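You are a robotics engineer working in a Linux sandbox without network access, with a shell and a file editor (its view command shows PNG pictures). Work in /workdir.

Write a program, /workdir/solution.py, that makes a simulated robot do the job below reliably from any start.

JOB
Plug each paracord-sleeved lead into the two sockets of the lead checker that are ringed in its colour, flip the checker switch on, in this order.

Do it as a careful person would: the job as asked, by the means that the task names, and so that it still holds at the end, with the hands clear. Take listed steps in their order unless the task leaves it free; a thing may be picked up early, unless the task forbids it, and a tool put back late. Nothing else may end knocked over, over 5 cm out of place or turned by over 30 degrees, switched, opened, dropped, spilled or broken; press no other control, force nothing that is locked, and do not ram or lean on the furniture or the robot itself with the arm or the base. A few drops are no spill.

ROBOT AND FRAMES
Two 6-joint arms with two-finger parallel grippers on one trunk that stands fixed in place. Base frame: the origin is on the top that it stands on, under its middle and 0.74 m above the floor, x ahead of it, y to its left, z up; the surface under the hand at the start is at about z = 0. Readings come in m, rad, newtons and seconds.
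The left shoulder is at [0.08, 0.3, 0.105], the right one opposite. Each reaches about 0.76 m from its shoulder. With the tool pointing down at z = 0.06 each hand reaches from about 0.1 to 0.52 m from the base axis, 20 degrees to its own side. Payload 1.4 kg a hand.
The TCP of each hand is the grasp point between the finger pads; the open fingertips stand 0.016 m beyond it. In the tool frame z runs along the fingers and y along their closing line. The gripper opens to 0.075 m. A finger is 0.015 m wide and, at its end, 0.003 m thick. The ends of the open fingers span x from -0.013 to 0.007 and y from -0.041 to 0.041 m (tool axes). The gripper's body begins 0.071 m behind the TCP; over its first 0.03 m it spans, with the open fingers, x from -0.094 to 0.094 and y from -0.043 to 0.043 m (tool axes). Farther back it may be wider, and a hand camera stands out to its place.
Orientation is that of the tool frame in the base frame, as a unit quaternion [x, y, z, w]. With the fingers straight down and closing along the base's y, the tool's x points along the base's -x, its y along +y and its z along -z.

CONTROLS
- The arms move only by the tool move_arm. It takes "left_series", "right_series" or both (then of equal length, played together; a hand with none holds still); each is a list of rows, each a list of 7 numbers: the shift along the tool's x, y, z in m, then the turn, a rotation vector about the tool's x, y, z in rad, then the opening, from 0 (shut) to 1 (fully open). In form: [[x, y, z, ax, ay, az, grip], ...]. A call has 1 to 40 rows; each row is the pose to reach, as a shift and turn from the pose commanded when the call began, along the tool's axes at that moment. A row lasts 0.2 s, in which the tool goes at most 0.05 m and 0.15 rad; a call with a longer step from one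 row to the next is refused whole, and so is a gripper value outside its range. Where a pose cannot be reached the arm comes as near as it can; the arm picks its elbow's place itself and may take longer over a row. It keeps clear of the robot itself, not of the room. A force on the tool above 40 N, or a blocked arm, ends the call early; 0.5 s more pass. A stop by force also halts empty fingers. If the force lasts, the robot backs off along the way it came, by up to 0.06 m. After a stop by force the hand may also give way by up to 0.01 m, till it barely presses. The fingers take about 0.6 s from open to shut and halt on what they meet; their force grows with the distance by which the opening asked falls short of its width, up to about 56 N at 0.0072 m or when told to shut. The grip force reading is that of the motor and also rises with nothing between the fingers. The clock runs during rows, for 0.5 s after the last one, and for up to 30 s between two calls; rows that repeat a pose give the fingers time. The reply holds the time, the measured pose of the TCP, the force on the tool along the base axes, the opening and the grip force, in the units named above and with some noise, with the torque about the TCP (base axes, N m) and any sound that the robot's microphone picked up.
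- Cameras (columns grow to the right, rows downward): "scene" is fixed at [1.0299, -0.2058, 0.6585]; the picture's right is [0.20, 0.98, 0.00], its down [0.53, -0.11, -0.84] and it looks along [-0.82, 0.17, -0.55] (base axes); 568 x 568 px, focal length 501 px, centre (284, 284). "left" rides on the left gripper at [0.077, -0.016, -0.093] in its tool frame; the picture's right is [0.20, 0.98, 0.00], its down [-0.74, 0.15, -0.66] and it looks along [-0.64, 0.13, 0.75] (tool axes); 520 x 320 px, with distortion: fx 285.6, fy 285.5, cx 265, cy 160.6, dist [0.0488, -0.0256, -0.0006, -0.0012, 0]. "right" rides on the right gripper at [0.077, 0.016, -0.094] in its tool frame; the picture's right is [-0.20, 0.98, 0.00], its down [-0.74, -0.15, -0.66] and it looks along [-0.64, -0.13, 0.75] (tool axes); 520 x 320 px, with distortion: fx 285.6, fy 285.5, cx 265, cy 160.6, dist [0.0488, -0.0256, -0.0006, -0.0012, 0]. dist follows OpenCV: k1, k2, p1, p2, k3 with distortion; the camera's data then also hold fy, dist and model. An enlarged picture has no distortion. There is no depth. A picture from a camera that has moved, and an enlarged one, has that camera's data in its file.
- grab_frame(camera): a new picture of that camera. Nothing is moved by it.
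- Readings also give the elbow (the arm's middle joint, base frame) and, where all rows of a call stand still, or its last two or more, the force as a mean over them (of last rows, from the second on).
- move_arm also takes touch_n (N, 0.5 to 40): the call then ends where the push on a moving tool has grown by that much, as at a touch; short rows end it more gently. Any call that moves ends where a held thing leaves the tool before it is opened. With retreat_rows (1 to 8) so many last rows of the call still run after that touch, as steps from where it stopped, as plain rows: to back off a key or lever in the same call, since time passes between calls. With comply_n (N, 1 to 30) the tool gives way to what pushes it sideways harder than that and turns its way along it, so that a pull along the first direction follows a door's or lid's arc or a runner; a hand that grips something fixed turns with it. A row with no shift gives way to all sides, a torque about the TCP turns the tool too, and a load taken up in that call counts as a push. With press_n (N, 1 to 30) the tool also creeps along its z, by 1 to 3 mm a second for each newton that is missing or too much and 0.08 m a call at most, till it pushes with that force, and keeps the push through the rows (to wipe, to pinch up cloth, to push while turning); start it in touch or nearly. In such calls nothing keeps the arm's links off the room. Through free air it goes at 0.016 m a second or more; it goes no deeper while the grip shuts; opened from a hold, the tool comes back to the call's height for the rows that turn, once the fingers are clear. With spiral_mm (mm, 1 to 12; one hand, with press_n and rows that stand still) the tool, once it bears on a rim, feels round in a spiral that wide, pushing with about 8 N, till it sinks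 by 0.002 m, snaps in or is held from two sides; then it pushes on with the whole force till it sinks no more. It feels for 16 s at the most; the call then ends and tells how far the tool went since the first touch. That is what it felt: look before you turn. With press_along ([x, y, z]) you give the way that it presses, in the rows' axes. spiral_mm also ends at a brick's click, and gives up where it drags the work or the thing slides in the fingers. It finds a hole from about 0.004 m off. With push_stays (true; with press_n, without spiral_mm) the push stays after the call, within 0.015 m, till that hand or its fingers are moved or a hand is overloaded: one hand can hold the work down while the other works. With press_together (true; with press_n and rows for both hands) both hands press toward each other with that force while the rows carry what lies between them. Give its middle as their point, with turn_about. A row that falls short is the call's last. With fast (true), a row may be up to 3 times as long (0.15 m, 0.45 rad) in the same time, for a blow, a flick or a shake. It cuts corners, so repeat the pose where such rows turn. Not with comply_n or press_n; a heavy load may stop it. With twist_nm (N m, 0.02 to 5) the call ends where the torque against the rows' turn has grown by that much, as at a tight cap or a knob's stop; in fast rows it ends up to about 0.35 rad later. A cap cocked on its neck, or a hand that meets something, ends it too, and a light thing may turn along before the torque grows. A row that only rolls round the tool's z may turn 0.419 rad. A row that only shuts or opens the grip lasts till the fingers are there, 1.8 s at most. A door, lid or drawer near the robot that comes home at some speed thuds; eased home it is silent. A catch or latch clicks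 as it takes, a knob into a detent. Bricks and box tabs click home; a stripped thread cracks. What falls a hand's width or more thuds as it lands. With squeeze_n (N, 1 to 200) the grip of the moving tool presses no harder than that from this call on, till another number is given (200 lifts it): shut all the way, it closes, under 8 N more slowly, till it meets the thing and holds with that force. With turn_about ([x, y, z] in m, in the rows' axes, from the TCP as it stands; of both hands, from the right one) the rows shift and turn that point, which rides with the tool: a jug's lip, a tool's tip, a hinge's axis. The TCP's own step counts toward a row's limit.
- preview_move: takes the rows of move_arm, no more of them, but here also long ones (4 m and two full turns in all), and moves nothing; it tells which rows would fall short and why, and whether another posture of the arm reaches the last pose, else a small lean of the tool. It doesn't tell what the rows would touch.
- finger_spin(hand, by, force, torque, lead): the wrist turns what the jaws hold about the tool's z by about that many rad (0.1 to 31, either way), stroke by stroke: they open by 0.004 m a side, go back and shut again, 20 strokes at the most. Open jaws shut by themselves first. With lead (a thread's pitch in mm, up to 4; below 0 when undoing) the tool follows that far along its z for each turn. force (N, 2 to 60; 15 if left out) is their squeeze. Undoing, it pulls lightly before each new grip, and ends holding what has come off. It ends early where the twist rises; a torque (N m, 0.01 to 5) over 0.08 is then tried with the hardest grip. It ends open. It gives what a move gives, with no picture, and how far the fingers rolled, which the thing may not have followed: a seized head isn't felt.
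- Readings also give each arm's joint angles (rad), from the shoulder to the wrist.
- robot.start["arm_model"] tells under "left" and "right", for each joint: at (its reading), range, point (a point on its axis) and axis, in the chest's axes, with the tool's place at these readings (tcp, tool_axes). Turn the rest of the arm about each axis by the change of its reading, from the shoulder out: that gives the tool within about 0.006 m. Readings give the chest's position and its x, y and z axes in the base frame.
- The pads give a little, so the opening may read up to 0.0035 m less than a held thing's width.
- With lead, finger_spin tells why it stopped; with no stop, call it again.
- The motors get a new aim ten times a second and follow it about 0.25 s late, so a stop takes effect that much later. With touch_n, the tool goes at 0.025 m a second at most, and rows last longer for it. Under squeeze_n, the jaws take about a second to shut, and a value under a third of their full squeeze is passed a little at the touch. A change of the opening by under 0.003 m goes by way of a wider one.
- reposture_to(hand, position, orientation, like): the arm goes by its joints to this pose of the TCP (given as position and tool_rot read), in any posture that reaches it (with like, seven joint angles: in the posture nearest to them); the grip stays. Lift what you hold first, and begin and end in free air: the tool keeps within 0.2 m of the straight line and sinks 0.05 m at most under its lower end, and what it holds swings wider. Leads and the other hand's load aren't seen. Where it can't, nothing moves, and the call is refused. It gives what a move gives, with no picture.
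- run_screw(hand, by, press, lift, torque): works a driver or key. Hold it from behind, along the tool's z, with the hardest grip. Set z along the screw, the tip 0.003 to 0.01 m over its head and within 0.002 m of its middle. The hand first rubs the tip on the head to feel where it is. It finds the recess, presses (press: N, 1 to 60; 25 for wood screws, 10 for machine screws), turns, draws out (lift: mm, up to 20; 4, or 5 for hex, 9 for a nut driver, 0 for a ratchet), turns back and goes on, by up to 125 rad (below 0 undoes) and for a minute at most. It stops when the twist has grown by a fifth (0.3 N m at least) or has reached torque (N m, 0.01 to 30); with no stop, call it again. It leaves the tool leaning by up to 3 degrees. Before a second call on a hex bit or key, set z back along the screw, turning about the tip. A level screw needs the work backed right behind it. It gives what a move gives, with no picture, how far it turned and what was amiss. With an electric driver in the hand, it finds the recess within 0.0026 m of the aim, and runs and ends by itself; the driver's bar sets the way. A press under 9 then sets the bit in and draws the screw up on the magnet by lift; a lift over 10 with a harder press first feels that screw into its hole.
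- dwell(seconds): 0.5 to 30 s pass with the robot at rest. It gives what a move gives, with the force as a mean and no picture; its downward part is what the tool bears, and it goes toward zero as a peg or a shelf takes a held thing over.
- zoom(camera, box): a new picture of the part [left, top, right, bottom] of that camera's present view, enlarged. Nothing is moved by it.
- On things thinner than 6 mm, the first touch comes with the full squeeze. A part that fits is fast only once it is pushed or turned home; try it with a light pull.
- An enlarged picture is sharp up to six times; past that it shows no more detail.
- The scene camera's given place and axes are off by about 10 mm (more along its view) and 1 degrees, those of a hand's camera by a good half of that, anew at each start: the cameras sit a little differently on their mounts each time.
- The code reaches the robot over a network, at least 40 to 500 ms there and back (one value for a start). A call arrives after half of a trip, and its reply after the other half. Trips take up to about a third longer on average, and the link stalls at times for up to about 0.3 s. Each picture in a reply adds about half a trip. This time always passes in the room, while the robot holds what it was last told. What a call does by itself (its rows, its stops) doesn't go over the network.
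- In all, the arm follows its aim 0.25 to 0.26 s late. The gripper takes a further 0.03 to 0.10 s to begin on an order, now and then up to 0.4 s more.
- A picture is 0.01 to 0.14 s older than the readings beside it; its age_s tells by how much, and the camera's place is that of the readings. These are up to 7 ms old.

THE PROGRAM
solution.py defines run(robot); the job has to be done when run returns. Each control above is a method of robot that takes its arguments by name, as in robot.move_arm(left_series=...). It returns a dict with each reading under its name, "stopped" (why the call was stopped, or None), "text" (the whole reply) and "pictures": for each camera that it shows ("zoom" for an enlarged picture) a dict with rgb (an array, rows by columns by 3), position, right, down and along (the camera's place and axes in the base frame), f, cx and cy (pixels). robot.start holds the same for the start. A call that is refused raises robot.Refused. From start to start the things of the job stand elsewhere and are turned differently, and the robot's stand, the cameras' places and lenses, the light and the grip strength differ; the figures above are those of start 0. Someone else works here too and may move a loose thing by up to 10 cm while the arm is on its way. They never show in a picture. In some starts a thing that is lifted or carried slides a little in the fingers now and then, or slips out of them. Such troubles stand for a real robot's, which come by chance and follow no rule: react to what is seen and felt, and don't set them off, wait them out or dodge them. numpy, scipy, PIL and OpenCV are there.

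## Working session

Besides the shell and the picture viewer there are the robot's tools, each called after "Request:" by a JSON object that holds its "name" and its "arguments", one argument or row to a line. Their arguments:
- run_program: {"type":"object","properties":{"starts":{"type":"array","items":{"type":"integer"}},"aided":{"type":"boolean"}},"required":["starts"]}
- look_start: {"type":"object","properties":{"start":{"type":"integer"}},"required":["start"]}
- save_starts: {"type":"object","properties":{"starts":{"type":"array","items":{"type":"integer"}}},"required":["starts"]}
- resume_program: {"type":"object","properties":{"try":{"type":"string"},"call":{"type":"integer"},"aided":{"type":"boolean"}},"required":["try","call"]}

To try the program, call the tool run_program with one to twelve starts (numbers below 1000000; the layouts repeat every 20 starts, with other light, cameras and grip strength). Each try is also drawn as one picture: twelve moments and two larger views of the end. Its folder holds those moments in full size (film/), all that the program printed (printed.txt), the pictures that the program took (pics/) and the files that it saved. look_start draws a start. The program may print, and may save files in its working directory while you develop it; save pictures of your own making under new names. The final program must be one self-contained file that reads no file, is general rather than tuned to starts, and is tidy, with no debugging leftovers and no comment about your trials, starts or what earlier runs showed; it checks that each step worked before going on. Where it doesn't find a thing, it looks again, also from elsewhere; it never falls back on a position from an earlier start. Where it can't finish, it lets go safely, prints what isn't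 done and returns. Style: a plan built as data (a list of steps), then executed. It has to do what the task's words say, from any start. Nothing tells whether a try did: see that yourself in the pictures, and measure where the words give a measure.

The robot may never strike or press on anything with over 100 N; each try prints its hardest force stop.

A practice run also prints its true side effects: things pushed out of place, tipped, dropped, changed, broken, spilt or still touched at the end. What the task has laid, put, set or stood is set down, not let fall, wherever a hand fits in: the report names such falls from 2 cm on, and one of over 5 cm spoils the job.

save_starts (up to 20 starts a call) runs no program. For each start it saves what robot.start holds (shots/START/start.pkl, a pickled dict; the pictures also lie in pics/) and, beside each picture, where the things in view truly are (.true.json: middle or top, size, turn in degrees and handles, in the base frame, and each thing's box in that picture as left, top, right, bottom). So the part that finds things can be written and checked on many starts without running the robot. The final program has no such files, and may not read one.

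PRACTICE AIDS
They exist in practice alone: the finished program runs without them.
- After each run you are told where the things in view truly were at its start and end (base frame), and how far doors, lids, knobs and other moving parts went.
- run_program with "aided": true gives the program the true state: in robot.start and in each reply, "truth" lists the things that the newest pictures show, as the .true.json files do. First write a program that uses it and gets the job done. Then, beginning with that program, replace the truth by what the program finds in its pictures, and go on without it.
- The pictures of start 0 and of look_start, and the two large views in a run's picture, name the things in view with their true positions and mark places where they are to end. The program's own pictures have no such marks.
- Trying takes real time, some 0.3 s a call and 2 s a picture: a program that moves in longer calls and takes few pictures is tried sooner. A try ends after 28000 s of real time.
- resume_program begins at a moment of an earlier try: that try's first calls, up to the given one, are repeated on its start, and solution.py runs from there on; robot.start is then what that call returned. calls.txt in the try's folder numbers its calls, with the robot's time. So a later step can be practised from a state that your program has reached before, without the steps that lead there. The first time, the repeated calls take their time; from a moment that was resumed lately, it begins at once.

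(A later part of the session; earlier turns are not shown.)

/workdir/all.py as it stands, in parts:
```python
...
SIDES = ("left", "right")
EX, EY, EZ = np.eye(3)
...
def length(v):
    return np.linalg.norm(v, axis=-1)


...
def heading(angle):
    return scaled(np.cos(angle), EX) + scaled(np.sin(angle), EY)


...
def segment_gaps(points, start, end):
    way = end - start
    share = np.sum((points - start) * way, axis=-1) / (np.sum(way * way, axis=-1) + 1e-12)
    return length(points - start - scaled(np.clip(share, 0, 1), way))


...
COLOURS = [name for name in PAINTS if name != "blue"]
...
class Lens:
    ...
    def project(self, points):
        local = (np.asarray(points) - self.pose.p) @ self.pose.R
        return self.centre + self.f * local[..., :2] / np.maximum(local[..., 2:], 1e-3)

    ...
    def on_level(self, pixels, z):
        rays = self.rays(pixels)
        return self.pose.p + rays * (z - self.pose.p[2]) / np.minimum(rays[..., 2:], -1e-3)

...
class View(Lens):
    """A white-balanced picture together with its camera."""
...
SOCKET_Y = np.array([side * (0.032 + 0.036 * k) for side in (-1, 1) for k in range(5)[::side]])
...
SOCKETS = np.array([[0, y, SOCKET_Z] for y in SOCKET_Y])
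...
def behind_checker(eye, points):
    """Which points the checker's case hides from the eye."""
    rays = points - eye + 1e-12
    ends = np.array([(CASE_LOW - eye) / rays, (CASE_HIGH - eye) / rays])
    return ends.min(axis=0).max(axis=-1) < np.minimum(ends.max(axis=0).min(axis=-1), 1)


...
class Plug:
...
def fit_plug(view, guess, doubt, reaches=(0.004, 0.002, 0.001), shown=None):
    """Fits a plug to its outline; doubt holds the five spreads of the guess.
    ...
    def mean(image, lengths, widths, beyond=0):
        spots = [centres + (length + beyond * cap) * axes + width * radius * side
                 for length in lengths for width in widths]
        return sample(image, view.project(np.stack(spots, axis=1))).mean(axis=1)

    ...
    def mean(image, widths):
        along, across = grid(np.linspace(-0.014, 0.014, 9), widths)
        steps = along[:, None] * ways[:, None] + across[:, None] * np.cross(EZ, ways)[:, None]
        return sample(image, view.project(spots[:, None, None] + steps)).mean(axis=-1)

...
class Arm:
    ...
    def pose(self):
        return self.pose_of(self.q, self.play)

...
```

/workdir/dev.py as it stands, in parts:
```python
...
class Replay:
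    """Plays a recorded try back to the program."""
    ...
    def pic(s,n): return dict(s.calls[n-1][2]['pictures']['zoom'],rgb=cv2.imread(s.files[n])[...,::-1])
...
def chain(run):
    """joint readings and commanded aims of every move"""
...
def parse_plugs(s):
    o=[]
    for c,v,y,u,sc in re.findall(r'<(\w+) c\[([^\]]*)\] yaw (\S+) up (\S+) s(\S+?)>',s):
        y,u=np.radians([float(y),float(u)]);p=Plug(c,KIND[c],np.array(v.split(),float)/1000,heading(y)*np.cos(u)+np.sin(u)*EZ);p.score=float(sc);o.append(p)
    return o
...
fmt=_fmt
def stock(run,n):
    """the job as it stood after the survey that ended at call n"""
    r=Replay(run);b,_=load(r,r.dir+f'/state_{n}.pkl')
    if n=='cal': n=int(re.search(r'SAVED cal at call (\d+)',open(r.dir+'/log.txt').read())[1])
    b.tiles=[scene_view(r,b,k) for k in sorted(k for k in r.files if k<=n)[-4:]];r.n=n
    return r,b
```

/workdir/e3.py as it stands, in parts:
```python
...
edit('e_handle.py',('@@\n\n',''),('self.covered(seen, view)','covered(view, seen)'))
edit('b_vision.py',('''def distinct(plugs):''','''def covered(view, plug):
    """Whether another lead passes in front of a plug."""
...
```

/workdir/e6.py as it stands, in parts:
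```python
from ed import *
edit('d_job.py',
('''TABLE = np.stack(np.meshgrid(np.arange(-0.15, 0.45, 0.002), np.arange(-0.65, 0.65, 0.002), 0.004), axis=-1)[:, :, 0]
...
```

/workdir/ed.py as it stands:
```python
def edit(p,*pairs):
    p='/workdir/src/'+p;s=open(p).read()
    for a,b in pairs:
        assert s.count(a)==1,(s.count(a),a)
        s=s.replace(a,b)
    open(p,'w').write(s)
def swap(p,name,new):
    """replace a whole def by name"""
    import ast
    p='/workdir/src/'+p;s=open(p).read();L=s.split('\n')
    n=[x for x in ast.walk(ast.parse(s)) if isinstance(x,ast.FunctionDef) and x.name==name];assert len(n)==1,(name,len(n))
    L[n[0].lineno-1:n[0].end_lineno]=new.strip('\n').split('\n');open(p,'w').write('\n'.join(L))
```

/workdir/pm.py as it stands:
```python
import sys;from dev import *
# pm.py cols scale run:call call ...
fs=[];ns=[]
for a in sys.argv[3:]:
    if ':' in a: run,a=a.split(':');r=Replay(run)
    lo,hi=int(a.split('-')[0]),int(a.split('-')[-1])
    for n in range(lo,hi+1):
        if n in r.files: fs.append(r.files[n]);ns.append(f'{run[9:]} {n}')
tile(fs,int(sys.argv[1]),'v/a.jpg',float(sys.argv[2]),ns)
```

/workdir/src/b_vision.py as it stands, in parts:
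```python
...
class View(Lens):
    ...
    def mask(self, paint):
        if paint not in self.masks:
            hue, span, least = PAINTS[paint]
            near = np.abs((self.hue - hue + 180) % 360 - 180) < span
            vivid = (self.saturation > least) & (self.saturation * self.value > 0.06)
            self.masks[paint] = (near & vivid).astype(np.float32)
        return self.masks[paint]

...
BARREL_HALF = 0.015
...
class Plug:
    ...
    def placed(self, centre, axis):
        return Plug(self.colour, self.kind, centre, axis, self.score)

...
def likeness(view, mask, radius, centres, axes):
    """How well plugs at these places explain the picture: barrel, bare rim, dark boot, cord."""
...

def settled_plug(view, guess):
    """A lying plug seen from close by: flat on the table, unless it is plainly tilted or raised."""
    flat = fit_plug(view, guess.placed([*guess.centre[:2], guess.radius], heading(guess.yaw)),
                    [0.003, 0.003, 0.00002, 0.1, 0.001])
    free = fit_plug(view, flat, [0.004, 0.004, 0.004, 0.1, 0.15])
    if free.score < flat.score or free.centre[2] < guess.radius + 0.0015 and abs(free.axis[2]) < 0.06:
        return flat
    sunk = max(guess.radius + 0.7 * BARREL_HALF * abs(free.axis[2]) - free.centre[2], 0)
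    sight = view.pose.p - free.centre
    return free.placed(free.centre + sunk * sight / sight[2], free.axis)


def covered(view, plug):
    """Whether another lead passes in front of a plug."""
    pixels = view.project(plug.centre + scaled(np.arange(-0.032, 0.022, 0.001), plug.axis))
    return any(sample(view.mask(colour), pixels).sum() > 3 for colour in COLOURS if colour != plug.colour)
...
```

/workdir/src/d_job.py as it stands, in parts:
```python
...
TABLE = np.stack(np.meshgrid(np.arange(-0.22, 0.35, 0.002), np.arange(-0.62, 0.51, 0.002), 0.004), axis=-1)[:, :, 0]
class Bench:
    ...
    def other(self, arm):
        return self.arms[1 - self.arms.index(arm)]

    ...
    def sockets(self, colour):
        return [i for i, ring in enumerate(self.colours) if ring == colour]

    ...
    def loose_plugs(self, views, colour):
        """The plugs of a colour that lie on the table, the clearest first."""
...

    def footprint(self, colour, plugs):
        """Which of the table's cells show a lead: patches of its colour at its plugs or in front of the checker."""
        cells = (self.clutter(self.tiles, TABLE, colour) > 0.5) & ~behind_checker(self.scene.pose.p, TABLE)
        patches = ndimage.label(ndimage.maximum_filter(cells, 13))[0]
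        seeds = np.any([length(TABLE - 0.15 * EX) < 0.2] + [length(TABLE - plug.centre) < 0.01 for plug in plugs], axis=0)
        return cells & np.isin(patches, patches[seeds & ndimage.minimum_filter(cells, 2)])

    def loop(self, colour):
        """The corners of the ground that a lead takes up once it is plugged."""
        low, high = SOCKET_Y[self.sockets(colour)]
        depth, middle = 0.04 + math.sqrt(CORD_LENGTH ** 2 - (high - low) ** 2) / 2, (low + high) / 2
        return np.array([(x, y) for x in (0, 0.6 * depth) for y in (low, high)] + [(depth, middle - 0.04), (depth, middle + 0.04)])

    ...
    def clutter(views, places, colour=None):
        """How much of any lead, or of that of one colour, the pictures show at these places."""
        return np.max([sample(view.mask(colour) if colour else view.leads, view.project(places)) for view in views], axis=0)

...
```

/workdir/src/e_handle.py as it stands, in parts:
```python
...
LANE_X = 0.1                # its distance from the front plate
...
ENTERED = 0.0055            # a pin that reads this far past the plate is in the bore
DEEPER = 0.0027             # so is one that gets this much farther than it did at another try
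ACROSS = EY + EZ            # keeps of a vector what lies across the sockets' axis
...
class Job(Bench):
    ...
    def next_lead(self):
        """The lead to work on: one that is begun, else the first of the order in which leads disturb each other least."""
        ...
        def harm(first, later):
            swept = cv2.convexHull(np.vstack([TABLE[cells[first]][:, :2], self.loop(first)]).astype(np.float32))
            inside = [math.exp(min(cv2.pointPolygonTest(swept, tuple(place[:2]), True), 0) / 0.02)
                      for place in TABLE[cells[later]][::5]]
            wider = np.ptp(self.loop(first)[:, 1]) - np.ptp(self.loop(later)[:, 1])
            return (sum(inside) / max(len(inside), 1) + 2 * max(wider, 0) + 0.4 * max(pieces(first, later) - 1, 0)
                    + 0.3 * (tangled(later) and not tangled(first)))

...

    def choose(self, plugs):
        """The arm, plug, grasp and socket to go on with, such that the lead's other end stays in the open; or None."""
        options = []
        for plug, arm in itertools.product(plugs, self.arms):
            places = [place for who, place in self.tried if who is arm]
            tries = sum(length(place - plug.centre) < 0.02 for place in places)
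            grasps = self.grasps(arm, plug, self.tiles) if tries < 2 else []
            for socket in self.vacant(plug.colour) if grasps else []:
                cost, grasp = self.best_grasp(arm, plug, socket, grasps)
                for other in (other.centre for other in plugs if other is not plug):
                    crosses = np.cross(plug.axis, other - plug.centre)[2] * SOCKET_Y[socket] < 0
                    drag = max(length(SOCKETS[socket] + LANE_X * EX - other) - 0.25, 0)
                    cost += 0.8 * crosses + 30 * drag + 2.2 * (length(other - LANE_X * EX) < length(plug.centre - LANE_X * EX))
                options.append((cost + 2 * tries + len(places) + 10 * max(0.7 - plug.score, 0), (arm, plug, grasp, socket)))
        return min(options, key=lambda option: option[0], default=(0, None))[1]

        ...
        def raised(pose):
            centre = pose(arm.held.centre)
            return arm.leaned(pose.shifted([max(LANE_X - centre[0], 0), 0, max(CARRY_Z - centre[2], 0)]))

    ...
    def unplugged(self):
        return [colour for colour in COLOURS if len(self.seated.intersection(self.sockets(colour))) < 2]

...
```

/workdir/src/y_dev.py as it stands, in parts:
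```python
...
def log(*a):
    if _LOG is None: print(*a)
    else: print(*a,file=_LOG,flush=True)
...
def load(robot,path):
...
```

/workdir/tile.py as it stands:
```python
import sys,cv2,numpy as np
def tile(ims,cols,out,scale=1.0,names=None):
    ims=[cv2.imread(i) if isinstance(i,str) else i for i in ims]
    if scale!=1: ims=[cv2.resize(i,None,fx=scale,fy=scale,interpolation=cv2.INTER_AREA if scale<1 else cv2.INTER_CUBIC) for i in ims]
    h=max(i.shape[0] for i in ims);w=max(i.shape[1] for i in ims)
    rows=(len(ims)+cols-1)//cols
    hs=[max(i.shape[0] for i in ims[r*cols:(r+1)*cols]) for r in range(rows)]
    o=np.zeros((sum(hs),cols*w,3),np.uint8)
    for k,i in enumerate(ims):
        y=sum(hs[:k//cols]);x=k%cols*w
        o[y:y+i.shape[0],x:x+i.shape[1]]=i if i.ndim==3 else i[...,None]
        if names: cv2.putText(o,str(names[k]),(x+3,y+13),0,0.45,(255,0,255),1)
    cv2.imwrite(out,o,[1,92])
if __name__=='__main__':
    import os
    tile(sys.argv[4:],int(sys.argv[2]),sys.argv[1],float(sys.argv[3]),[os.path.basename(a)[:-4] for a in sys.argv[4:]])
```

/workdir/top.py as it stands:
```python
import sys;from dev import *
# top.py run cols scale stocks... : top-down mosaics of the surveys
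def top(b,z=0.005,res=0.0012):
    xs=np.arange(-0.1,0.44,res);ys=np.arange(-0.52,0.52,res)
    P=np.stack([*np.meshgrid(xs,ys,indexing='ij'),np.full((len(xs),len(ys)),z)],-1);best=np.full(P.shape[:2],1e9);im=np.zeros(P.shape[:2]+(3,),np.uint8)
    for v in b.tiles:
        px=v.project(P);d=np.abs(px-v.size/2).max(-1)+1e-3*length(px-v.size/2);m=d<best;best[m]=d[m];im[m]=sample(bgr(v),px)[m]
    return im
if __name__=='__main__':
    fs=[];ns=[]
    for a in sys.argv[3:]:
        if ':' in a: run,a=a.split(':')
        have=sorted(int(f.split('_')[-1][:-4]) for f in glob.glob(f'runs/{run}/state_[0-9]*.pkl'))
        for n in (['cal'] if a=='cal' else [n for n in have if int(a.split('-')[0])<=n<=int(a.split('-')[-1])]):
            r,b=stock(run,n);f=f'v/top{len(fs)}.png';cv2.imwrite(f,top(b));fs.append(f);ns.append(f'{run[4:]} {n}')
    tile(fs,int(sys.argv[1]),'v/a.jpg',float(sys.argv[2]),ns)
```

```bash
cd /workdir; sed -i 's/^DEEPER = 0.0027 /DEEPER = 0.0021 /' src/e_handle.py; cat > t63.py <<'E'
import re,glob,numpy as np,collections
D=collections.defaultdict(list)
for f in sorted(glob.glob('runs/01[2-4]_*/log.txt')):
    cur=[];last=-9
    for l in open(f):
        m=re.match(r'(\d+)-\d+ t\d+ feel\(., (\d)\) -> \((\S+), \[(.*)\]',l)
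        if m:
            n=int(m[1]);v=np.array(m[4].split()+[m[3]],float)
            if n-last>1: cur.append([v])
            else: cur[-1].append(v)
            last=n
        m=re.search(r' insert\((.), (\d), (\S+)\) (\S+)',l)
        if m:
            if m[4]=='->': D[m[1]+m[2]].append([*cur[-1][0][:3],max(c[3] for c in cur[-1]),len(cur)>1])
            cur=[]
np.set_printoptions(precision=1,suppress=True)
for k in sorted(D):
    a=np.array(D[k],float);print(k,len(a),'mean',a.mean(0),'sd',a.std(0)[:4],'maxF',a[:,3].max(),'miss',int(a[:,4].sum()))
E
python3 t63.py
```

```text
L0 32 mean [-11.3  -0.5   0.9  13.9   0. ] sd [0.8 0.9 1.  2.5] maxF 20.1 miss 1
L1 33 mean [-5.8 -0.7  0.1 13.1  0.2] sd [1.2 0.7 1.  1.6] maxF 20.1 miss 5
L3 8 mean [-10.7   0.3   0.1  13.    0. ] sd [1.1 0.8 0.6 0.7] maxF 14.0 miss 0
L5 5 mean [-10.7  -0.4  -0.1  12.9   0. ] sd [0.6 0.6 0.4 0.6] maxF 13.7 miss 0
L6 33 mean [-10.    0.1   0.2  13.3   0. ] sd [1.6 0.7 0.6 2. ] maxF 20.7 miss 0
L8 2 mean [-9.1  0.6 -0.3 13.6  0. ] sd [0.6 0.  0.4 0.8] maxF 14.3 miss 0
L9 32 mean [-5.6 -0.2 -0.6 12.   0. ] sd [1.2 0.5 0.4 0.8] maxF 13.6 miss 1
R0 2 mean [-8.6 -0.6  0.3 12.1  0. ] sd [1.  0.  0.1 0.1] maxF 12.2 miss 0
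R2 33 mean [-10.   -0.    0.3  12.8   0.1] sd [0.8 0.6 0.6 1.4] maxF 16.4 miss 2
R3 27 mean [-10.1   0.1   0.3  12.8   0.1] sd [0.9 0.5 0.8 1.4] maxF 17.1 miss 2
R4 35 mean [-5.8  0.1 -0.5 12.3  0. ] sd [1.2 0.6 0.4 1. ] maxF 14.6 miss 0
R5 30 mean [-10.4  -0.    0.2  12.8   0.1] sd [0.7 0.5 1.  1.4] maxF 17.8 miss 2
R6 2 mean [-10.3   0.1   0.5  13.    0. ] sd [0.1 0.4 0.  0.5] maxF 13.5 miss 0
R7 35 mean [-5.7  0.1 -0.1 12.7  0. ] sd [0.8 0.4 0.8 0.8] maxF 15.3 miss 1
R8 31 mean [-10.5  -0.1   0.3  13.2   0. ] sd [0.8 0.6 0.7 1. ] maxF 16.5 miss 0
R9 2 mean [-5.7 -0.1 -0.5 13.9  0. ] sd [1.1 0.3 0.8 0.2] maxF 14.1 miss 0
```

```bash
cd /workdir; cat > e7.py <<'E'
from ed import *
swap('d_job.py','footprint','''
    def footprint(self, colour, plugs):
        """Which of the table's cells show a lead: its plugs, and patches of its colour at them or before the checker."""
        cells = (self.clutter(self.tiles, TABLE, colour) > 0.5) & ~behind_checker(self.scene.pose.p, TABLE)
        uncoloured, seeds = self.clutter(self.tiles, TABLE) < 0.5, length(TABLE - 0.15 * EX) < 0.18
        for plug in plugs:
            ends = self.scene.on_level(self.scene.project([plug.tail - 0.002 * plug.axis, plug.tip]), TABLE[0, 0, 2])
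            spine = segment_gaps(TABLE, *ends) < 0.003
            cells, seeds = cells | spine & uncoloured, seeds | spine
        patches = ndimage.label(ndimage.maximum_filter(cells, 13))[0]
        return cells & np.isin(patches, patches[seeds & ndimage.minimum_filter(cells, 2)])
''')
edit('e_handle.py',
('''                for other in (other.centre for other in plugs if other is not plug):
                    crosses = np.cross(plug.axis, other - plug.centre)[2] * SOCKET_Y[socket] < 0
                    drag = max(length(SOCKETS[socket] + LANE_X * EX - other) - 0.25, 0)
                    cost += 0.8 * crosses + 30 * drag + 2.2 * (length(other - LANE_X * EX) < length(plug.centre - LANE_X * EX))
''','''                cost += sum(self.upset(plug, socket, other.centre) for other in plugs if other is not plug)
'''),
('''    def choose(self, plugs):
''','''    def upset(self, plug, socket, other_end):
        """How much a lead gets twisted and dragged about if this plug goes first, and into this socket."""
        lanes = SOCKETS[sorted(self.sockets(plug.colour), key=lambda i: i != socket)] + LANE_X * EX
        ends = np.array([plug.centre, other_end])
        twists = np.cross(plug.axis, other_end - plug.centre)[2] * SOCKET_Y[socket] < 0
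        passes_over = length(ends - LANE_X * EX).argmin()
        drag = max(length(lanes[0] - other_end) - max(length(plug.centre - other_end), 0.25), 0)
        return 0.8 * twists + 2.2 * passes_over + 30 * drag + 5 * length(lanes - ends).sum()

    def choose(self, plugs):
'''),
('0.4 * max(pieces(first, later) - 1, 0)','0.8 * max(pieces(first, later) - 1, 0)'))
E
python3 e7.py; cat > t64.py <<'E'
from top import *
fs=[];ns=[]
runs=sorted([d.split('/')[-1] for d in glob.glob('runs/01[1-4]_*') if glob.glob(d+'/state_cal.pkl')],key=lambda r:(int(r[9:])%20,r))
for run in runs:
    r,b=stock(run,'cal');o='';t=time.time()
    plugs={c:b.loose_plugs(b.tiles,c) for c in COLOURS};cells={c:b.footprint(c,plugs[c]) for c in COLOURS}
    b.loose_plugs=lambda v,c:plugs[c];b.footprint=lambda c,p:cells[c]
    def pieces(lead,other):
        labels = ndimage.label(cells[lead], np.ones((3, 3)))[0]
        return len(set(labels[ndimage.maximum_filter(cells[other], 7)]) - {0})
    s=' '.join(f'{a[0]}{pieces(a,c)}{c[0]}{pieces(c,a)}' for a,c in itertools.combinations(COLOURS,2) if pieces(a,c))
    while b.unplugged():
        c=b.next_lead();o+=c[0];b.seated|=set(b.sockets(c));b.occupied|=b.seated
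    print(int(run[9:])%20,run[9:],o,s,'n',sum(map(len,plugs.values())),'min %.2f'%min(p.score for v in plugs.values() for p in v))
E
python3 t64.py
```

```text
0 120 pgyrt y1t2 g2p1 n 10 min 0.81
0 200 pgyrt y1t2 g2p1 n 10 min 0.82
1 1 pgyrt y1t1 y1p1 n 10 min 0.82
1 141 pgyrt y1t1 y1p1 n 10 min 0.81
2 2 pgyrt y2t4 n 10 min 0.75
2 42 pgyrt y2t5 n 10 min 0.74
2 62 pgyrt y2t3 n 10 min 0.68
2 202 pgyrt y2t4 n 10 min 0.62
3 3 ypgrt r2g2 y2p4 n 10 min 0.82
3 163 ypgrt r2g2 y2p4 n 10 min 0.67
3 163 ypgrt r2g2 y2p4 n 10 min 0.65
3 203 ypgrt r2g2 y2p4 n 10 min 0.81
3 223 ypgrt r2g2 y2p4 n 10 min 0.82
4 4 pgyrt  n 10 min 0.80
5 5 pygrt r1g1 y2t3 n 10 min 0.58
5 25 pygrt r1g1 y1t3 n 10 min 0.53
6 6 pgyrt  n 10 min 0.80
6 206 pgyrt  n 10 min 0.85
7 7 pygrt y1t3 n 10 min 0.83
7 187 pygrt y1t2 n 10 min 0.83
7 207 pygrt y1t2 n 10 min 0.82
8 8 prgyt r1g2 n 10 min 0.75
8 208 prgyt r1g2 n 10 min 0.81
8 228 prgyt r2g2 n 10 min 0.72
9 9 pygrt y1t5 n 10 min 0.60
9 29 pygrt y1t5 n 10 min 0.52
10 10 pygrt y1t5 n 10 min 0.53
10 30 pygrt y1t5 n 10 min 0.59
11 11 pgyrt  n 10 min 0.80
11 211 pgyrt  n 10 min 0.81
12 12 pygrt y1t4 n 10 min 0.55
12 32 pygrt y1t4 n 10 min 0.57
13 33 pgyrt g3p1 n 10 min 0.81
14 14 pgyrt y1t1 n 10 min 0.75
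14 34 pgyrt y1t1 n 10 min 0.81
15 15 pgyrt y1p1 n 10 min 0.83
15 35 pgyrt y1p1 n 10 min 0.82
16 16 pygrt y1t3 n 10 min 0.81
16 216 pygrt y1t3 n 10 min 0.80
17 17 pgyrt  n 10 min 0.83
18 18 pgyrt r1g1 n 10 min 0.82
18 218 pgyrt r1g1 n 10 min 0.81
19 19 pgyrt r2g2 n 10 min 0.82
```

```bash
cd /workdir; python3 lg.py 014_start202 441 456 | cut -c1-900; python3 lg.py 014_start218 80 110| cut -c1-900;  python3 lg.py 014_start208 300 470| cut -c1-900; python3 lg.py 014_start207 340 450| cut -c1-900; python3 lg.py 013_start25 500 580| cut -c1-900
```

```text
014_start202: |441 survey() occ [] seated 6 knob 22.0
441 t716  (R, <teal c[121 -94.9 6] y-83.8 u-2.3 s0.93>, (0, 0, 0, 0.002), 9) |443 see ([125.8 -95.1 8.9] y-92.1 u-15.8 s0.91>) |445 see ([124.2 -93.9 9.3] y-91.5 u-18.1 s0.76>) |447 see ([124.4 -90.5 8.4] y-93.1 u-4.7 s0.75>) |449 see ([124.6 -94.2 9] y-91.7 u-16.9 s0.91>) |451 see ([123.6 -93.2 9.5] y-91.2 u-19.7 s0.87>) |453 see ([125 -90.2 8.3] y86.5 u5.4 s0.75>) |455 see ([125.3 -95.7 8.6] y-92.3 u-14.3 s0.86>) !455 approach: right hand cannot get over teal plug;
014_start218: |80 survey() occ [] seated 0 knob 22.5
80 t188  (R, <purple c[213.5 -34.2 7.5] y-123.6 u-1.8 s0.94>, (0, 0, 0, 0.002), 5) |82 see ([212.6 -34.2 7.5] y-121.9 u0.0 s0.84>) |84 see ([216.4 -29.4 7.5] y-121.9 u-0.0 s0.47>) |86 see ([214.2 -34.7 7.5] y-122.1 u0.0 s0.89>) |88 see ([217.1 -29.7 7.5] y-122.0 u0.0 s0.49>) |90 see ([214 -35.3 7.5] y-122.1 u0.0 s0.86>) |92 see ([216.6 -29.3 7.5] y-121.9 u-0.0 s0.47>) |94 see ([214.1 -34.4 7.5] y-122.1 u0.0 s0.89>) !94 approach: right hand cannot get over purple plug; |104 survey() occ [] seated 0 knob 22.5
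104 t221  (L, <purple c[213.4 -34.2 7.5] y-123.5 u-1.8 s0.95>, (0, -0.14, 0.14, 0.008), 5) |106 see ([212.6 -34.2 9.3] y-120.9 u-9.9 s0.91>) |108 see ([213.1 -34.6 7.5] y-121.7 u0.0 s0.89>) g (0, -0.14, 0.0698, 0.002))
014_start208: x1 |316 survey() occ [] seated 5 knob 22.0
324 t535  (L, <red c[44.8 712.1 7.5] y83.2 u0.3 s0.62>, (3.14, 0, 0, 0.002), 8) !327 spot_plug: red plug is not to be seen where it was; |336 survey() occ [] seated 5 knob 22.0
340 t558  (R, <red c[394.9 -285.7 7.5] y123.9 u0.0 s0.54>, (0, 0, -0.698, 0.002), 8) |343 see ([484.1 -343.1 8.8] y20.1 u-5.5 s0.11>) !343 approach: right hand cannot get over red plug; |353 survey() occ [] seated 5 knob 22.0
357 t581  None |357 choose_drag(red, (<red c[403 -290 7.5] y124.0 u0.0 s0.51>)) -> (R, <red c[223.6 -146.4 6] y-157.5 u-0.0 s0.83>, [-141 51.3 0]) |371 drag(R, <red c[223.6 -146.4 6] y-157.5 u-0.0 s0.83>, [-141 51.3 0]) -> None |381 survey() occ [] seated 5 knob 22.0
385 t623  None !385 choose_drag: neither a red plug nor its cord lies where a hand can take it; |389 survey() occ [] seated 5 knob 22.0
397 t638  (L, <red c[40.4 708.8 7.5] y86.7 u0.0 s0.66>, (3.14, 0, 0, 0.002), 8) |400 see ([34.4 732.4 7.5] y155.2 u-0.0 s0.14>) |402 see ([33.4 736.7 7.5] y117.2 u-0.0 s0.09>) |405 see ([39.1 728.8 7.5] y86.2 u-0.0 s0.16>) |407 see ([34.1 735.4 7.5] y-11.9 u-0.0 s0.11>) |410 see ([25 703.9 7.5] y-58.9 u-0.0 s0.11>) |413 see ([43.7 714 8.6] y55.6 u6.3 s0.08>) |415 see ([42.4 707.9 9.8] y60.1 u-2.8 s0.13>) !415 approach: left hand cannot get over red plug; |424 survey() occ [] seated 5 knob 22.0
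424 t682  (R, <red c[149.6 21.5 7.5] y160.1 u-0.0 s0.51>, (0, 0, 0, 0.002), 8) |426 see ([149.2 22.1 8.9] y161.8 u-7.6 s0.46>) |428 see ([150.1 20.7 7.5] y161.2 u-0.0 s0.45>) g (0, 0, 0, 0.008)) |432 h [4.2 0.4 13.1] y0.0 u1.1 s0.30> w 13.3 !439 deliver: right hand's load snagged; |439 laying_pose(R) -> P[164.4 -200.4 21.5] !443 put_down: right hand's load snagged; |459 survey() occ [] seated 5 knob 22.0
459 t732  (L, <red c[136.7 81.9 7.5] y124.3 u-0.8 s0.83>, (0, 0, 0, 0.005), 8) |461 see ([137.4 83.4 7.5] y125.2 u0.0 s0.87>) |463 see ([143.7 80.2 7.5] y125.0 u-0.0 s0.53>) |465 see ([138.6 82.6 7.5] y119.0 u0.0 s0.87>) |467 see ([140.7 82.3 7.5] y120.9 u0.0 s0.79>) g (0, 0, 0, 0.002))
014_start207: x1 |362 survey() occ [] seated 6 knob 22.3
362 t542  (L, <yellow c[104.9 61.1 7.5] y106.7 u-1.0 s0.93>, (0, 0, 0, 0.002), 6) |364 see ([108.6 60.8 8.8] y110.5 u-7.0 s0.64>) |366 see ([108 59.2 7.5] y111.6 u-0.0 s0.47>) g (0, 0, 0, 0.002)) |370 h [1 0.1 11.9] y-0.1 u0.1 s0.34> w 13.8 !373 deliver: left hand's load snagged; |373 laying_pose(L) -> P[120.9 299.6 20.4] !378 put_down: left hand's load snagged; |394 survey() occ [] seated 6 knob 22.3
394 t589  (L, <yellow c[-63.9 603.7 7.5] y107.5 u-0.0 s0.59>, (3.14, 0, 0, 0.008), 0) |397 see ([-65.1 596.2 15.3] y15.6 u-0.2 s0.18>) |400 see ([-69.6 662.4 7.5] y150.1 u-0.0 s0.09>) |402 see ([-79.1 672.2 15.4] y104.4 u-2.6 s0.16>) |404 see ([-69.5 667.2 13.1] y5.6 u0.7 s0.16>) |407 see ([-67.4 730.5 7.5] y166.4 u0.0 s0.08>) |409 see ([-78.3 736.3 15.5] y106.9 u2.0 s0.18>) |411 see ([-71.1 730.2 11.4] y-39.6 u5.1 s0.16>) !411 approach: left hand cannot get over yellow plug; |420 survey() occ [] seated 6 knob 22.3
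420 t647  (L, <yellow c[-75.3 604.7 7.5] y98.4 u0.5 s0.63>, (3.14, 0, 0, 0.008), 0) |422 see ([-69.8 597.7 8.6] y10.6 u-6.0 s0.14>) |425 see ([-68.3 667.7 9.6] y-82.6 u-11.5 s0.12>) |427 see ([-68.5 666 7.5] y-7.6 u0.0 s0.14>) !430 spot_plug: yellow plug is not to be seen where it was; |440 survey() occ [] seated 6 knob 22.3
440 t681  (L, <yellow c[164.1 72 7.5] y75.5 u0.1 s0.77>, (0, 0, 0, -0.003), 6) |442 see ([166.1 72.3 7.5] y78.5 u-0.0 s0.76>) |444 see ([165 70.4 7.5] y78.5 u-0.0 s0.72>) g (0, 0, 0, 0.002)) |448 h [2.4 -0.2 10.1] y0.0 u-0.2 s0.81> w 13.5
013_start25: x1 |515 survey() occ [] seated 8 knob 24.0
515 t757  (L, <teal c[91 280.5 6] y156.6 u-0.3 s0.75>, (0, 0, 0, 0.008), 9) |517 see ([91.1 281.5 6] y156.6 u0.0 s0.78>) |519 see ([91.2 281.3 6] y157.1 u0.0 s0.87>) g (0, 0, 0, 0.002)) !520 pick: left fingers came down on something; |531 survey() occ [] seated 8 knob 24.0
531 t777  (L, <teal c[91.2 280.7 6] y155.0 u-0.2 s0.77>, (0, 0, 0, 0.008), 9) |533 see ([91.4 281.9 6] y155.9 u0.0 s0.88>) |535 see ([91.6 281.8 6] y156.0 u0.0 s0.92>) g (0, 0, 0, 0.002)) !536 pick: left fingers came down on something; |547 survey() occ [] seated 8 knob 24.0
547 t797  None |547 choose_drag(teal, (<teal c[91.2 280.7 6] y155.4 u-0.3 s0.80>, <teal c[98.9 295.9 6] y164.4 u-0.3 s0.78>)) -> (L, <teal c[136.6 286.1 6] y165.0 u0.0 s1.00>, [84.6 |559 drag(L, <teal c[136.6 286.1 6] y165.0 u0.0 s1.00>, [84.6 30.8 0]) -> None |569 survey() occ [] seated 8 knob 24.0
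569 t827  (L, <teal c[122 271.4 6] y159.4 u-0.5 s0.83>, (0, 0, 0, 0.002), 9) |571 see ([122.9 273.9 6] y158.8 u0.0 s0.89>) |573 see ([123 273.8 6] y158.9 u0.0 s0.92>) g (0, 0, 0, 0.002)) |577 h [1.5 0.4 12.6] y0.0 u0.0 s0.79> w 10.7
```

```bash
cd /workdir; python3 pm.py 4 0.6 014_start218:82-84 108 014_start208:461-465 014_start202:445-453 013_start25:519
```

```text
(no output)
```

View /workdir/v/a.jpg

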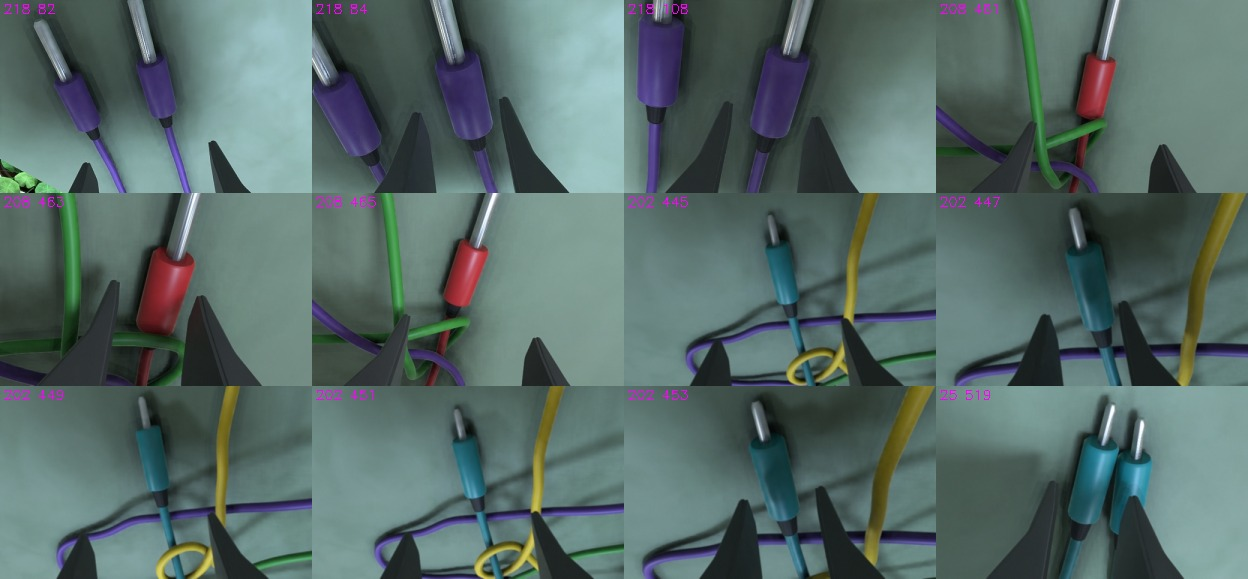

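```bash
cd /workdir; cat >> dev.py <<'E'
def spots(run):
    """every spot_plug call: call number, arm, view, plug before, plug seen"""
    r=Replay(run);b,_=load(r,r.dir+'/state_cal.pkl');ch=chain(run)
    for l in open(r.dir+'/log.txt'):
        m=re.match(r'\d+-(\d+) t\d+ spot_plug\((.), .*, (\S+)\) ->',l)
        if m:
            n=int(m[1]);side=SIDES['LR'.index(m[2])];a=[x for x in ch if x.side==side and x.i<n][-1]
            v=View(r.pic(n),a.gain);v.pose=a.pose@a.camera
            yield (n,a,v,*parse_plugs(l)[:2],float(m[3]))
E
cat > t65.py <<'E'
from dev import *
for run,ns in (('014_start218',(82,84,86,106,108)),('014_start208',(461,463,467)),('014_start202',(378,380,382,443,445,447,449,451,453))):
  for n,a,v,prev,seen,rad in spots(run):
    if n not in ns: continue
    print(run,n,'prev',fmt(prev),'seen',fmt(seen))
    for g in (prev,seen):
        free=fit_plug(v,g,[0.004,0.004,0.004,0.1,0.15],(0.006,0.003,0.0015,0.001))
        print('     ',fmt(free))
E
python3 t65.py
```

```text
014_start218 82 prev <purple c[213.5 -34.2   7.5] yaw -123.6 up -1.8 s0.94> seen <purple c[212.6 -34.2   7.5] yaw -121.9 up 0.0 s0.84>
      <purple c[213.3 -33.4   5.9] yaw -121.9 up 0.4 s0.89>
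      <purple c[213.3 -33.5   6. ] yaw -121.9 up 0.4 s0.89>
014_start218 84 prev <purple c[212.6 -34.2   7.5] yaw -121.9 up 0.0 s0.84> seen <purple c[216.4 -29.4   7.5] yaw -121.9 up -0.0 s0.47>
      <purple c[213.6 -34.1   7.1] yaw -122.1 up 1.3 s0.89>
      <purple c[213.6 -34.1   7.1] yaw -122.1 up 1.3 s0.89>
014_start218 86 prev <purple c[216.4 -29.4   7.5] yaw -121.9 up -0.0 s0.47> seen <purple c[214.2 -34.7   7.5] yaw -122.1 up 0.0 s0.89>
      <purple c[214.5 -34.4   7. ] yaw -122.1 up 0.2 s0.89>
      <purple c[214.4 -34.5   7. ] yaw -122.1 up 0.3 s0.89>
014_start218 106 prev <purple c[213.4 -34.2   7.5] yaw -123.5 up -1.8 s0.95> seen <purple c[212.6 -34.2   9.3] yaw -120.9 up -9.9 s0.91>
      <purple c[213.4 -33.5   4.9] yaw -121.0 up -9.9 s0.86>
      <purple c[213.4 -33.6   5.2] yaw -120.9 up -9.9 s0.86>
014_start218 108 prev <purple c[212.6 -34.2   9.3] yaw -120.9 up -9.9 s0.91> seen <purple c[213.1 -34.6   7.5] yaw -121.7 up 0.0 s0.89>
      <purple c[213.1 -34.5   7.5] yaw -121.7 up 1.5 s0.89>
      <purple c[213.1 -34.5   7.6] yaw -121.7 up 1.6 s0.89>
014_start208 461 prev <red c[136.7  81.9   7.5] yaw 124.3 up -0.8 s0.83> seen <red c[137.4  83.4   7.5] yaw 125.2 up 0.0 s0.87>
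      <red c[137.7  83.3   6.7] yaw 125.0 up -1.6 s0.87>
      <red c[137.7  83.3   6.7] yaw 125.0 up -1.5 s0.87>
014_start208 463 prev <red c[137.4  83.4   7.5] yaw 125.2 up 0.0 s0.87> seen <red c[143.7  80.2   7.5] yaw 125.0 up 0.0 s0.53>
      <red c[141.5  83.7   6.5] yaw 125.4 up 1.8 s0.80>
      <red c[141.5  83.7   6.4] yaw 125.4 up 1.8 s0.80>
014_start208 467 prev <red c[138.6  82.6   7.5] yaw 119.0 up 0.0 s0.87> seen <red c[140.7  82.3   7.5] yaw 120.9 up 0.0 s0.79>
      <red c[141.1  81.9   6.9] yaw 121.3 up 1.8 s0.89>
      <red c[141.1  81.9   6.9] yaw 121.3 up 1.8 s0.89>
014_start202 378 prev <teal c[125.  106.6   6. ] yaw 79.3 up -0.4 s0.80> seen <teal c[128.2 105.7   8.8] yaw 92.3 up -15.6 s0.99>
      <teal c[128.4 104.6   6.6] yaw 92.3 up -15.8 s1.00>
      <teal c[128.3 104.7   6.8] yaw 92.3 up -16.8 s1.00>
014_start202 380 prev <teal c[128.2 105.7   8.8] yaw 92.3 up -15.6 s0.99> seen <teal c[128.5 105.    9.1] yaw 92.1 up -17.0 s0.95>
      <teal c[128.9 103.3   6. ] yaw 91.9 up -19.4 s0.99>
      <teal c[128.9 103.3   6. ] yaw 91.8 up -19.5 s0.99>
014_start202 382 prev <teal c[128.5 105.    9.1] yaw 92.1 up -17.0 s0.95> seen <teal c[128.2 105.6   9.9] yaw 92.2 up -16.4 s0.87>
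      <teal c[128.2 105.6   9.8] yaw 92.2 up -16.9 s0.87>
      <teal c[128.2 105.6   9.8] yaw 92.1 up -16.9 s0.87>
014_start202 443 prev <teal c[121.  -94.9   6. ] yaw -83.8 up -2.3 s0.93> seen <teal c[125.8 -95.1   8.9] yaw -92.1 up -15.8 s0.91>
      <teal c[126.  -94.    6.7] yaw -92.1 up -15.5 s0.86>
      <teal c[126.  -94.1   6.8] yaw -91.8 up -18.6 s0.93>
014_start202 445 prev <teal c[125.8 -95.1   8.9] yaw -92.1 up -15.8 s0.91> seen <teal c[124.2 -93.9   9.3] yaw -91.5 up -18.1 s0.76>
      <teal c[124.4 -93.1   7.8] yaw -91.3 up -20.3 s0.82>
      <teal c[124.4 -93.1   7.8] yaw -91.2 up -20.4 s0.80>
014_start202 447 prev <teal c[124.2 -93.9   9.3] yaw -91.5 up -18.1 s0.76> seen <teal c[124.4 -90.5   8.4] yaw -93.1 up -4.7 s0.75>
      <teal c[124.  -93.9   9.2] yaw -91.6 up -16.4 s0.91>
      <teal c[124.  -94.    9.3] yaw -91.7 up -16.2 s0.92>
014_start202 449 prev <teal c[124.4 -90.5   8.4] yaw -93.1 up -4.7 s0.75> seen <teal c[124.6 -94.2   9. ] yaw -91.7 up -16.9 s0.91>
      <teal c[125.1 -92.5   5.9] yaw -91.7 up -17.6 s0.91>
      <teal c[125.  -92.7   6.2] yaw -91.3 up -19.9 s0.93>
014_start202 451 prev <teal c[124.6 -94.2   9. ] yaw -91.7 up -16.9 s0.91> seen <teal c[123.6 -93.2   9.5] yaw -91.2 up -19.7 s0.87>
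      <teal c[123.8 -92.4   8.5] yaw -91.1 up -20.3 s0.87>
      <teal c[123.8 -92.4   8.5] yaw -91.1 up -20.4 s0.87>
014_start202 453 prev <teal c[123.6 -93.2   9.5] yaw -91.2 up -19.7 s0.87> seen <teal c[125.  -90.2   8.3] yaw 86.5 up 5.4 s0.75>
      <teal c[124.6 -93.8   8.8] yaw -91.7 up -17.3 s0.92>
      <teal c[124.6 -93.8   8.8] yaw 88.3 up 17.2 s0.92>
```

```bash
cd /workdir; cat > e8.py <<'E'
from ed import *
swap('b_vision.py','settled_plug','''
def settled_plug(view, guess):
    """A lying plug seen from close by: flat on the table, unless it is plainly tilted or raised."""
    free = fit_plug(view, guess, [0.004, 0.004, 0.004, 0.1, 0.15], (0.006, 0.003, 0.0015, 0.001))
    if likeness(view, view.mask(free.colour), free.radius, free.centre[None], free.axis[None])[1][0] < -0.5:
        free.axis = -free.axis

    def at_level(z, axis):
        return free.placed(view.on_level(view.project(free.centre), z), axis)

    flat = fit_plug(view, at_level(free.radius, heading(free.yaw)), [0.003, 0.003, 0.00002, 0.1, 0.001], (0.002, 0.001))
    if free.score < flat.score or free.centre[2] < free.radius + 0.0015 and abs(free.axis[2]) < 0.06:
        return flat
    return at_level(max(free.centre[2], free.radius + 0.7 * BARREL_HALF * abs(free.axis[2])), free.axis)
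''')
E
python3 e8.py; cat > t66.py <<'E'
from dev import *
N=0;ways=[];sc=[]
for d in sorted(glob.glob('runs/01[3-4]_*')):
  run=d.split('/')[-1]
  for n,a,v,prev,seen,rad in spots(run):
    if seen.score<0.2: continue
    g=seen.placed(v.on_level(v.project(seen.centre),seen.radius),heading(seen.yaw))
    p=settled_plug(v,g);N+=1
    w=likeness(v,v.mask(p.colour),p.radius,p.centre[None],p.axis[None])[1][0];ways.append(w);sc.append((seen.score,p.score))
    if length(p.centre-seen.centre)>0.002 or p.axis@seen.axis<0.995 or p.score<0.5 or w<0.3: print(run[4:],n,rad,fmt(seen),fmt(p),'way %.1f'%w)
print(N,np.mean(sc,0),np.percentile(ways,[0,1,5,50]))
E
time python3 t66.py | sed 's/  */ /g; s/ yaw / y/g; s/ up / u/g; s/start//'
```

```text
120 277 0.05 <purple c[164. 20.9 9.7] y-85.9 u-1.8 s0.46> <purple c[164. 20.9 9.7] y-85.8 u-2.2 s0.46> way 1.8
120 368 0.05 <purple c[176.8 41.9 9.1] y-116.9 u8.9 s0.59> <purple c[175.1 38.1 13. ] y-113.8 u31.4 s0.70> way 1.0
120 404 0.034 <purple c[272.1 112.5 7.5] y-45.3 u0.0 s0.46> <purple c[271.7 113. 7.5] y-45.2 u-0.0 s0.43> way 1.1
141 519 0.034 <red c[ 86.8 -291.1 10.7] y-136.2 u17.9 s0.62> <red c[ 86.3 -292.2 7.5] y-134.0 u0.0 s0.83> way 2.0
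163 513 0.034 <yellow c[-63.5 600.7 8.6] y31.6 u5.9 s0.28> <yellow c[-63.1 600.2 9.5] y27.5 u11.2 s0.24> way 1.0
163 618 0.05 <yellow c[-66.7 669.2 8.4] y-17.0 u5.0 s0.20> <yellow c[-67.1 669.5 8.4] y-17.7 u5.1 s0.16> way 0.7
163 661 0.05 <yellow c[-61.3 665.7 11.5] y-135.6 u-0.4 s0.22> <yellow c[-61.3 665.5 11.9] y-135.2 u0.5 s0.24> way 1.0
163 664 0.05 <yellow c[-78.6 732.2 12.5] y84.2 u-13.1 s0.29> <yellow c[-78.5 733. 11.6] y82.9 u-14.3 s0.30> way 1.0
163 680 0.05 <yellow c[-66.7 598.5 11.2] y1.1 u5.8 s0.20> <yellow c[-66.5 597.9 12.1] y1.4 u4.9 s0.20> way 1.0
163 724 0.05 <yellow c[-64.6 610.2 9.7] y-22.6 u12.2 s0.21> <yellow c[-64.7 609.7 9.2] y-25.3 u7.8 s0.24> way 0.9
163 727 0.05 <yellow c[-63.2 666.1 8.8] y31.9 u7.3 s0.22> <yellow c[-62.8 665.4 9.7] y30.4 u12.4 s0.25> way 0.7
163 748 0.05 <yellow c[-65.7 609.4 7.5] y-30.7 u0.0 s0.22> <yellow c[-65.7 609.4 7.5] y-30.6 u0.0 s0.22> way 0.9
163 754 0.05 <yellow c[-62.2 611.6 10.3] y-45.5 u-0.6 s0.29> <yellow c[-62.1 611.6 10.5] y-45.0 u-0.1 s0.32> way 0.7
163 769 0.05 <yellow c[-67.1 595.9 11.5] y16.9 u-3.1 s0.28> <yellow c[-67.1 595.9 11.6] y16.9 u-2.9 s0.29> way 0.9
163 793 0.05 <yellow c[-64.5 666.3 9.7] y15.5 u-9.2 s0.22> <yellow c[-64.2 666. 10.3] y15.6 u-10.5 s0.21> way 0.7
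163 801 0.05 <yellow c[-65.8 610.2 7.5] y148.2 u0.0 s0.24> <yellow c[-65.5 609.9 7.5] y151.7 u-0.0 s0.20> way 0.7
163 816 0.05 <yellow c[-66.3 595.6 11.5] y16.9 u-3.6 s0.24> <yellow c[-66.3 595.5 11.6] y16.9 u-3.5 s0.25> way 0.9
163 821 0.05 <yellow c[-76.5 668.8 11.6] y106.9 u3.2 s0.21> <yellow c[-76.6 668.7 11.8] y106.8 u2.6 s0.20> way 0.7
30 316 0.034 <yellow c[ 77. 263.5 7.5] y133.0 u0.0 s0.53> <yellow c[ 73.3 267.5 7.5] y133.0 u0.0 s0.76> way 1.9
32 269 0.05 <red c[ -71. -273.7 9.3] y161.6 u-9.6 s0.92> <red c[ -71.4 -273.7 7.5] y161.0 u0.0 s0.76> way 2.0
35 183 0.034 <purple c[235.9 -70. 7.5] y-84.2 u0.0 s0.36> <purple c[235.9 -70. 7.5] y-84.3 u-0.0 s0.37> way 1.1
35 187 0.034 <purple c[236. -69.8 7.5] y-83.5 u0.0 s0.37> <purple c[236. -69.8 7.5] y-83.5 u-0.0 s0.37> way 1.0
42 615 0.05 <teal c[126.8 -35.3 8.3] y-148.6 u-0.7 s0.41> <teal c[126.5 -35.4 8.6] y-148.5 u-0.9 s0.41> way 1.5
42 617 0.05 <teal c[122.6 -32.8 11.4] y-149.2 u4.1 s0.58> <teal c[124.9 -31.9 8.5] y-148.8 u1.6 s0.53> way 1.4
42 619 0.034 <teal c[116.1 -35. 9.1] y-148.0 u9.7 s0.51> <teal c[115. -35.1 11.3] y-149.3 u14.6 s0.61> way 1.0
42 627 0.034 <teal c[115.8 -34.3 8.8] y-146.2 u9.1 s0.45> <teal c[116.7 -33.7 8.5] y-146.7 u12.0 s0.49> way 1.1
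62 439 0.034 <teal c[124.3 -94.1 9.7] y-95.4 u1.7 s0.78> <teal c[124. -96.6 10.2] y-94.1 u-13.2 s0.88> way 2.0
62 614 0.034 <red c[ 118.4 -304.1 7.5] y-123.3 u0.0 s0.51> <red c[ 115.8 -307.9 7.5] y-123.3 u0.0 s0.83> way 1.9
202 447 0.034 <teal c[124.4 -90.5 8.4] y-93.1 u-4.7 s0.75> <teal c[124. -93.9 9.2] y-91.7 u-16.2 s0.92> way 2.0
202 453 0.034 <teal c[125. -90.2 8.3] y86.5 u5.4 s0.75> <teal c[124.6 -94.1 9.1] y-91.7 u-17.2 s0.92> way 2.0
202 468 0.05 <teal c[125. -90.3 6. ] y-93.3 u-0.0 s0.72> <teal c[124.4 -94.7 9.2] y-91.6 u-17.9 s0.80> way 1.6
207 366 0.034 <yellow c[108. 59.2 7.5] y111.6 u0.0 s0.47> <yellow c[108. 59.2 7.5] y111.6 u-0.0 s0.46> way 1.8
208 426 0.05 <red c[149.2 22.1 8.9] y161.8 u-7.6 s0.46> <red c[149.1 22.2 8.9] y161.8 u-7.5 s0.45> way 1.6
208 428 0.034 <red c[150.1 20.7 7.5] y161.2 u0.0 s0.45> <red c[150.1 20.7 7.5] y161.2 u-0.0 s0.45> way 1.4
208 463 0.034 <red c[143.7 80.2 7.5] y125.0 u0.0 s0.53> <red c[141. 84. 7.5] y125.1 u0.0 s0.72> way 1.7
218 84 0.034 <purple c[216.4 -29.4 7.5] y-121.9 u-0.0 s0.47> <purple c[213.3 -34.5 7.5] y-122.0 u0.0 s0.86> way 2.0
218 88 0.034 <purple c[217.1 -29.7 7.5] y-122.0 u0.0 s0.49> <purple c[213.9 -34.8 7.5] y-122.1 u0.0 s0.88> way 2.0
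218 92 0.034 <purple c[216.6 -29.3 7.5] y-121.9 u-0.0 s0.47> <purple c[213.5 -34.3 7.5] y-122.0 u0.0 s0.86> way 2.0
218 449 0.034 <red c[ 105.9 -306.8 7.5] y-122.3 u0.0 s0.51> <red c[ 103.1 -311.3 7.5] y-122.3 u0.0 s0.86> way 2.0
218 453 0.034 <red c[ 105.9 -307.6 7.5] y-122.4 u0.0 s0.51> <red c[ 103.1 -312. 7.5] y-122.5 u0.0 s0.86> way 2.0
596 [0.84 0.84] [0.56 0.71 1.2 2. ]
real	1m15.568s
user	1m14.884s
sys	0m0.724s
```

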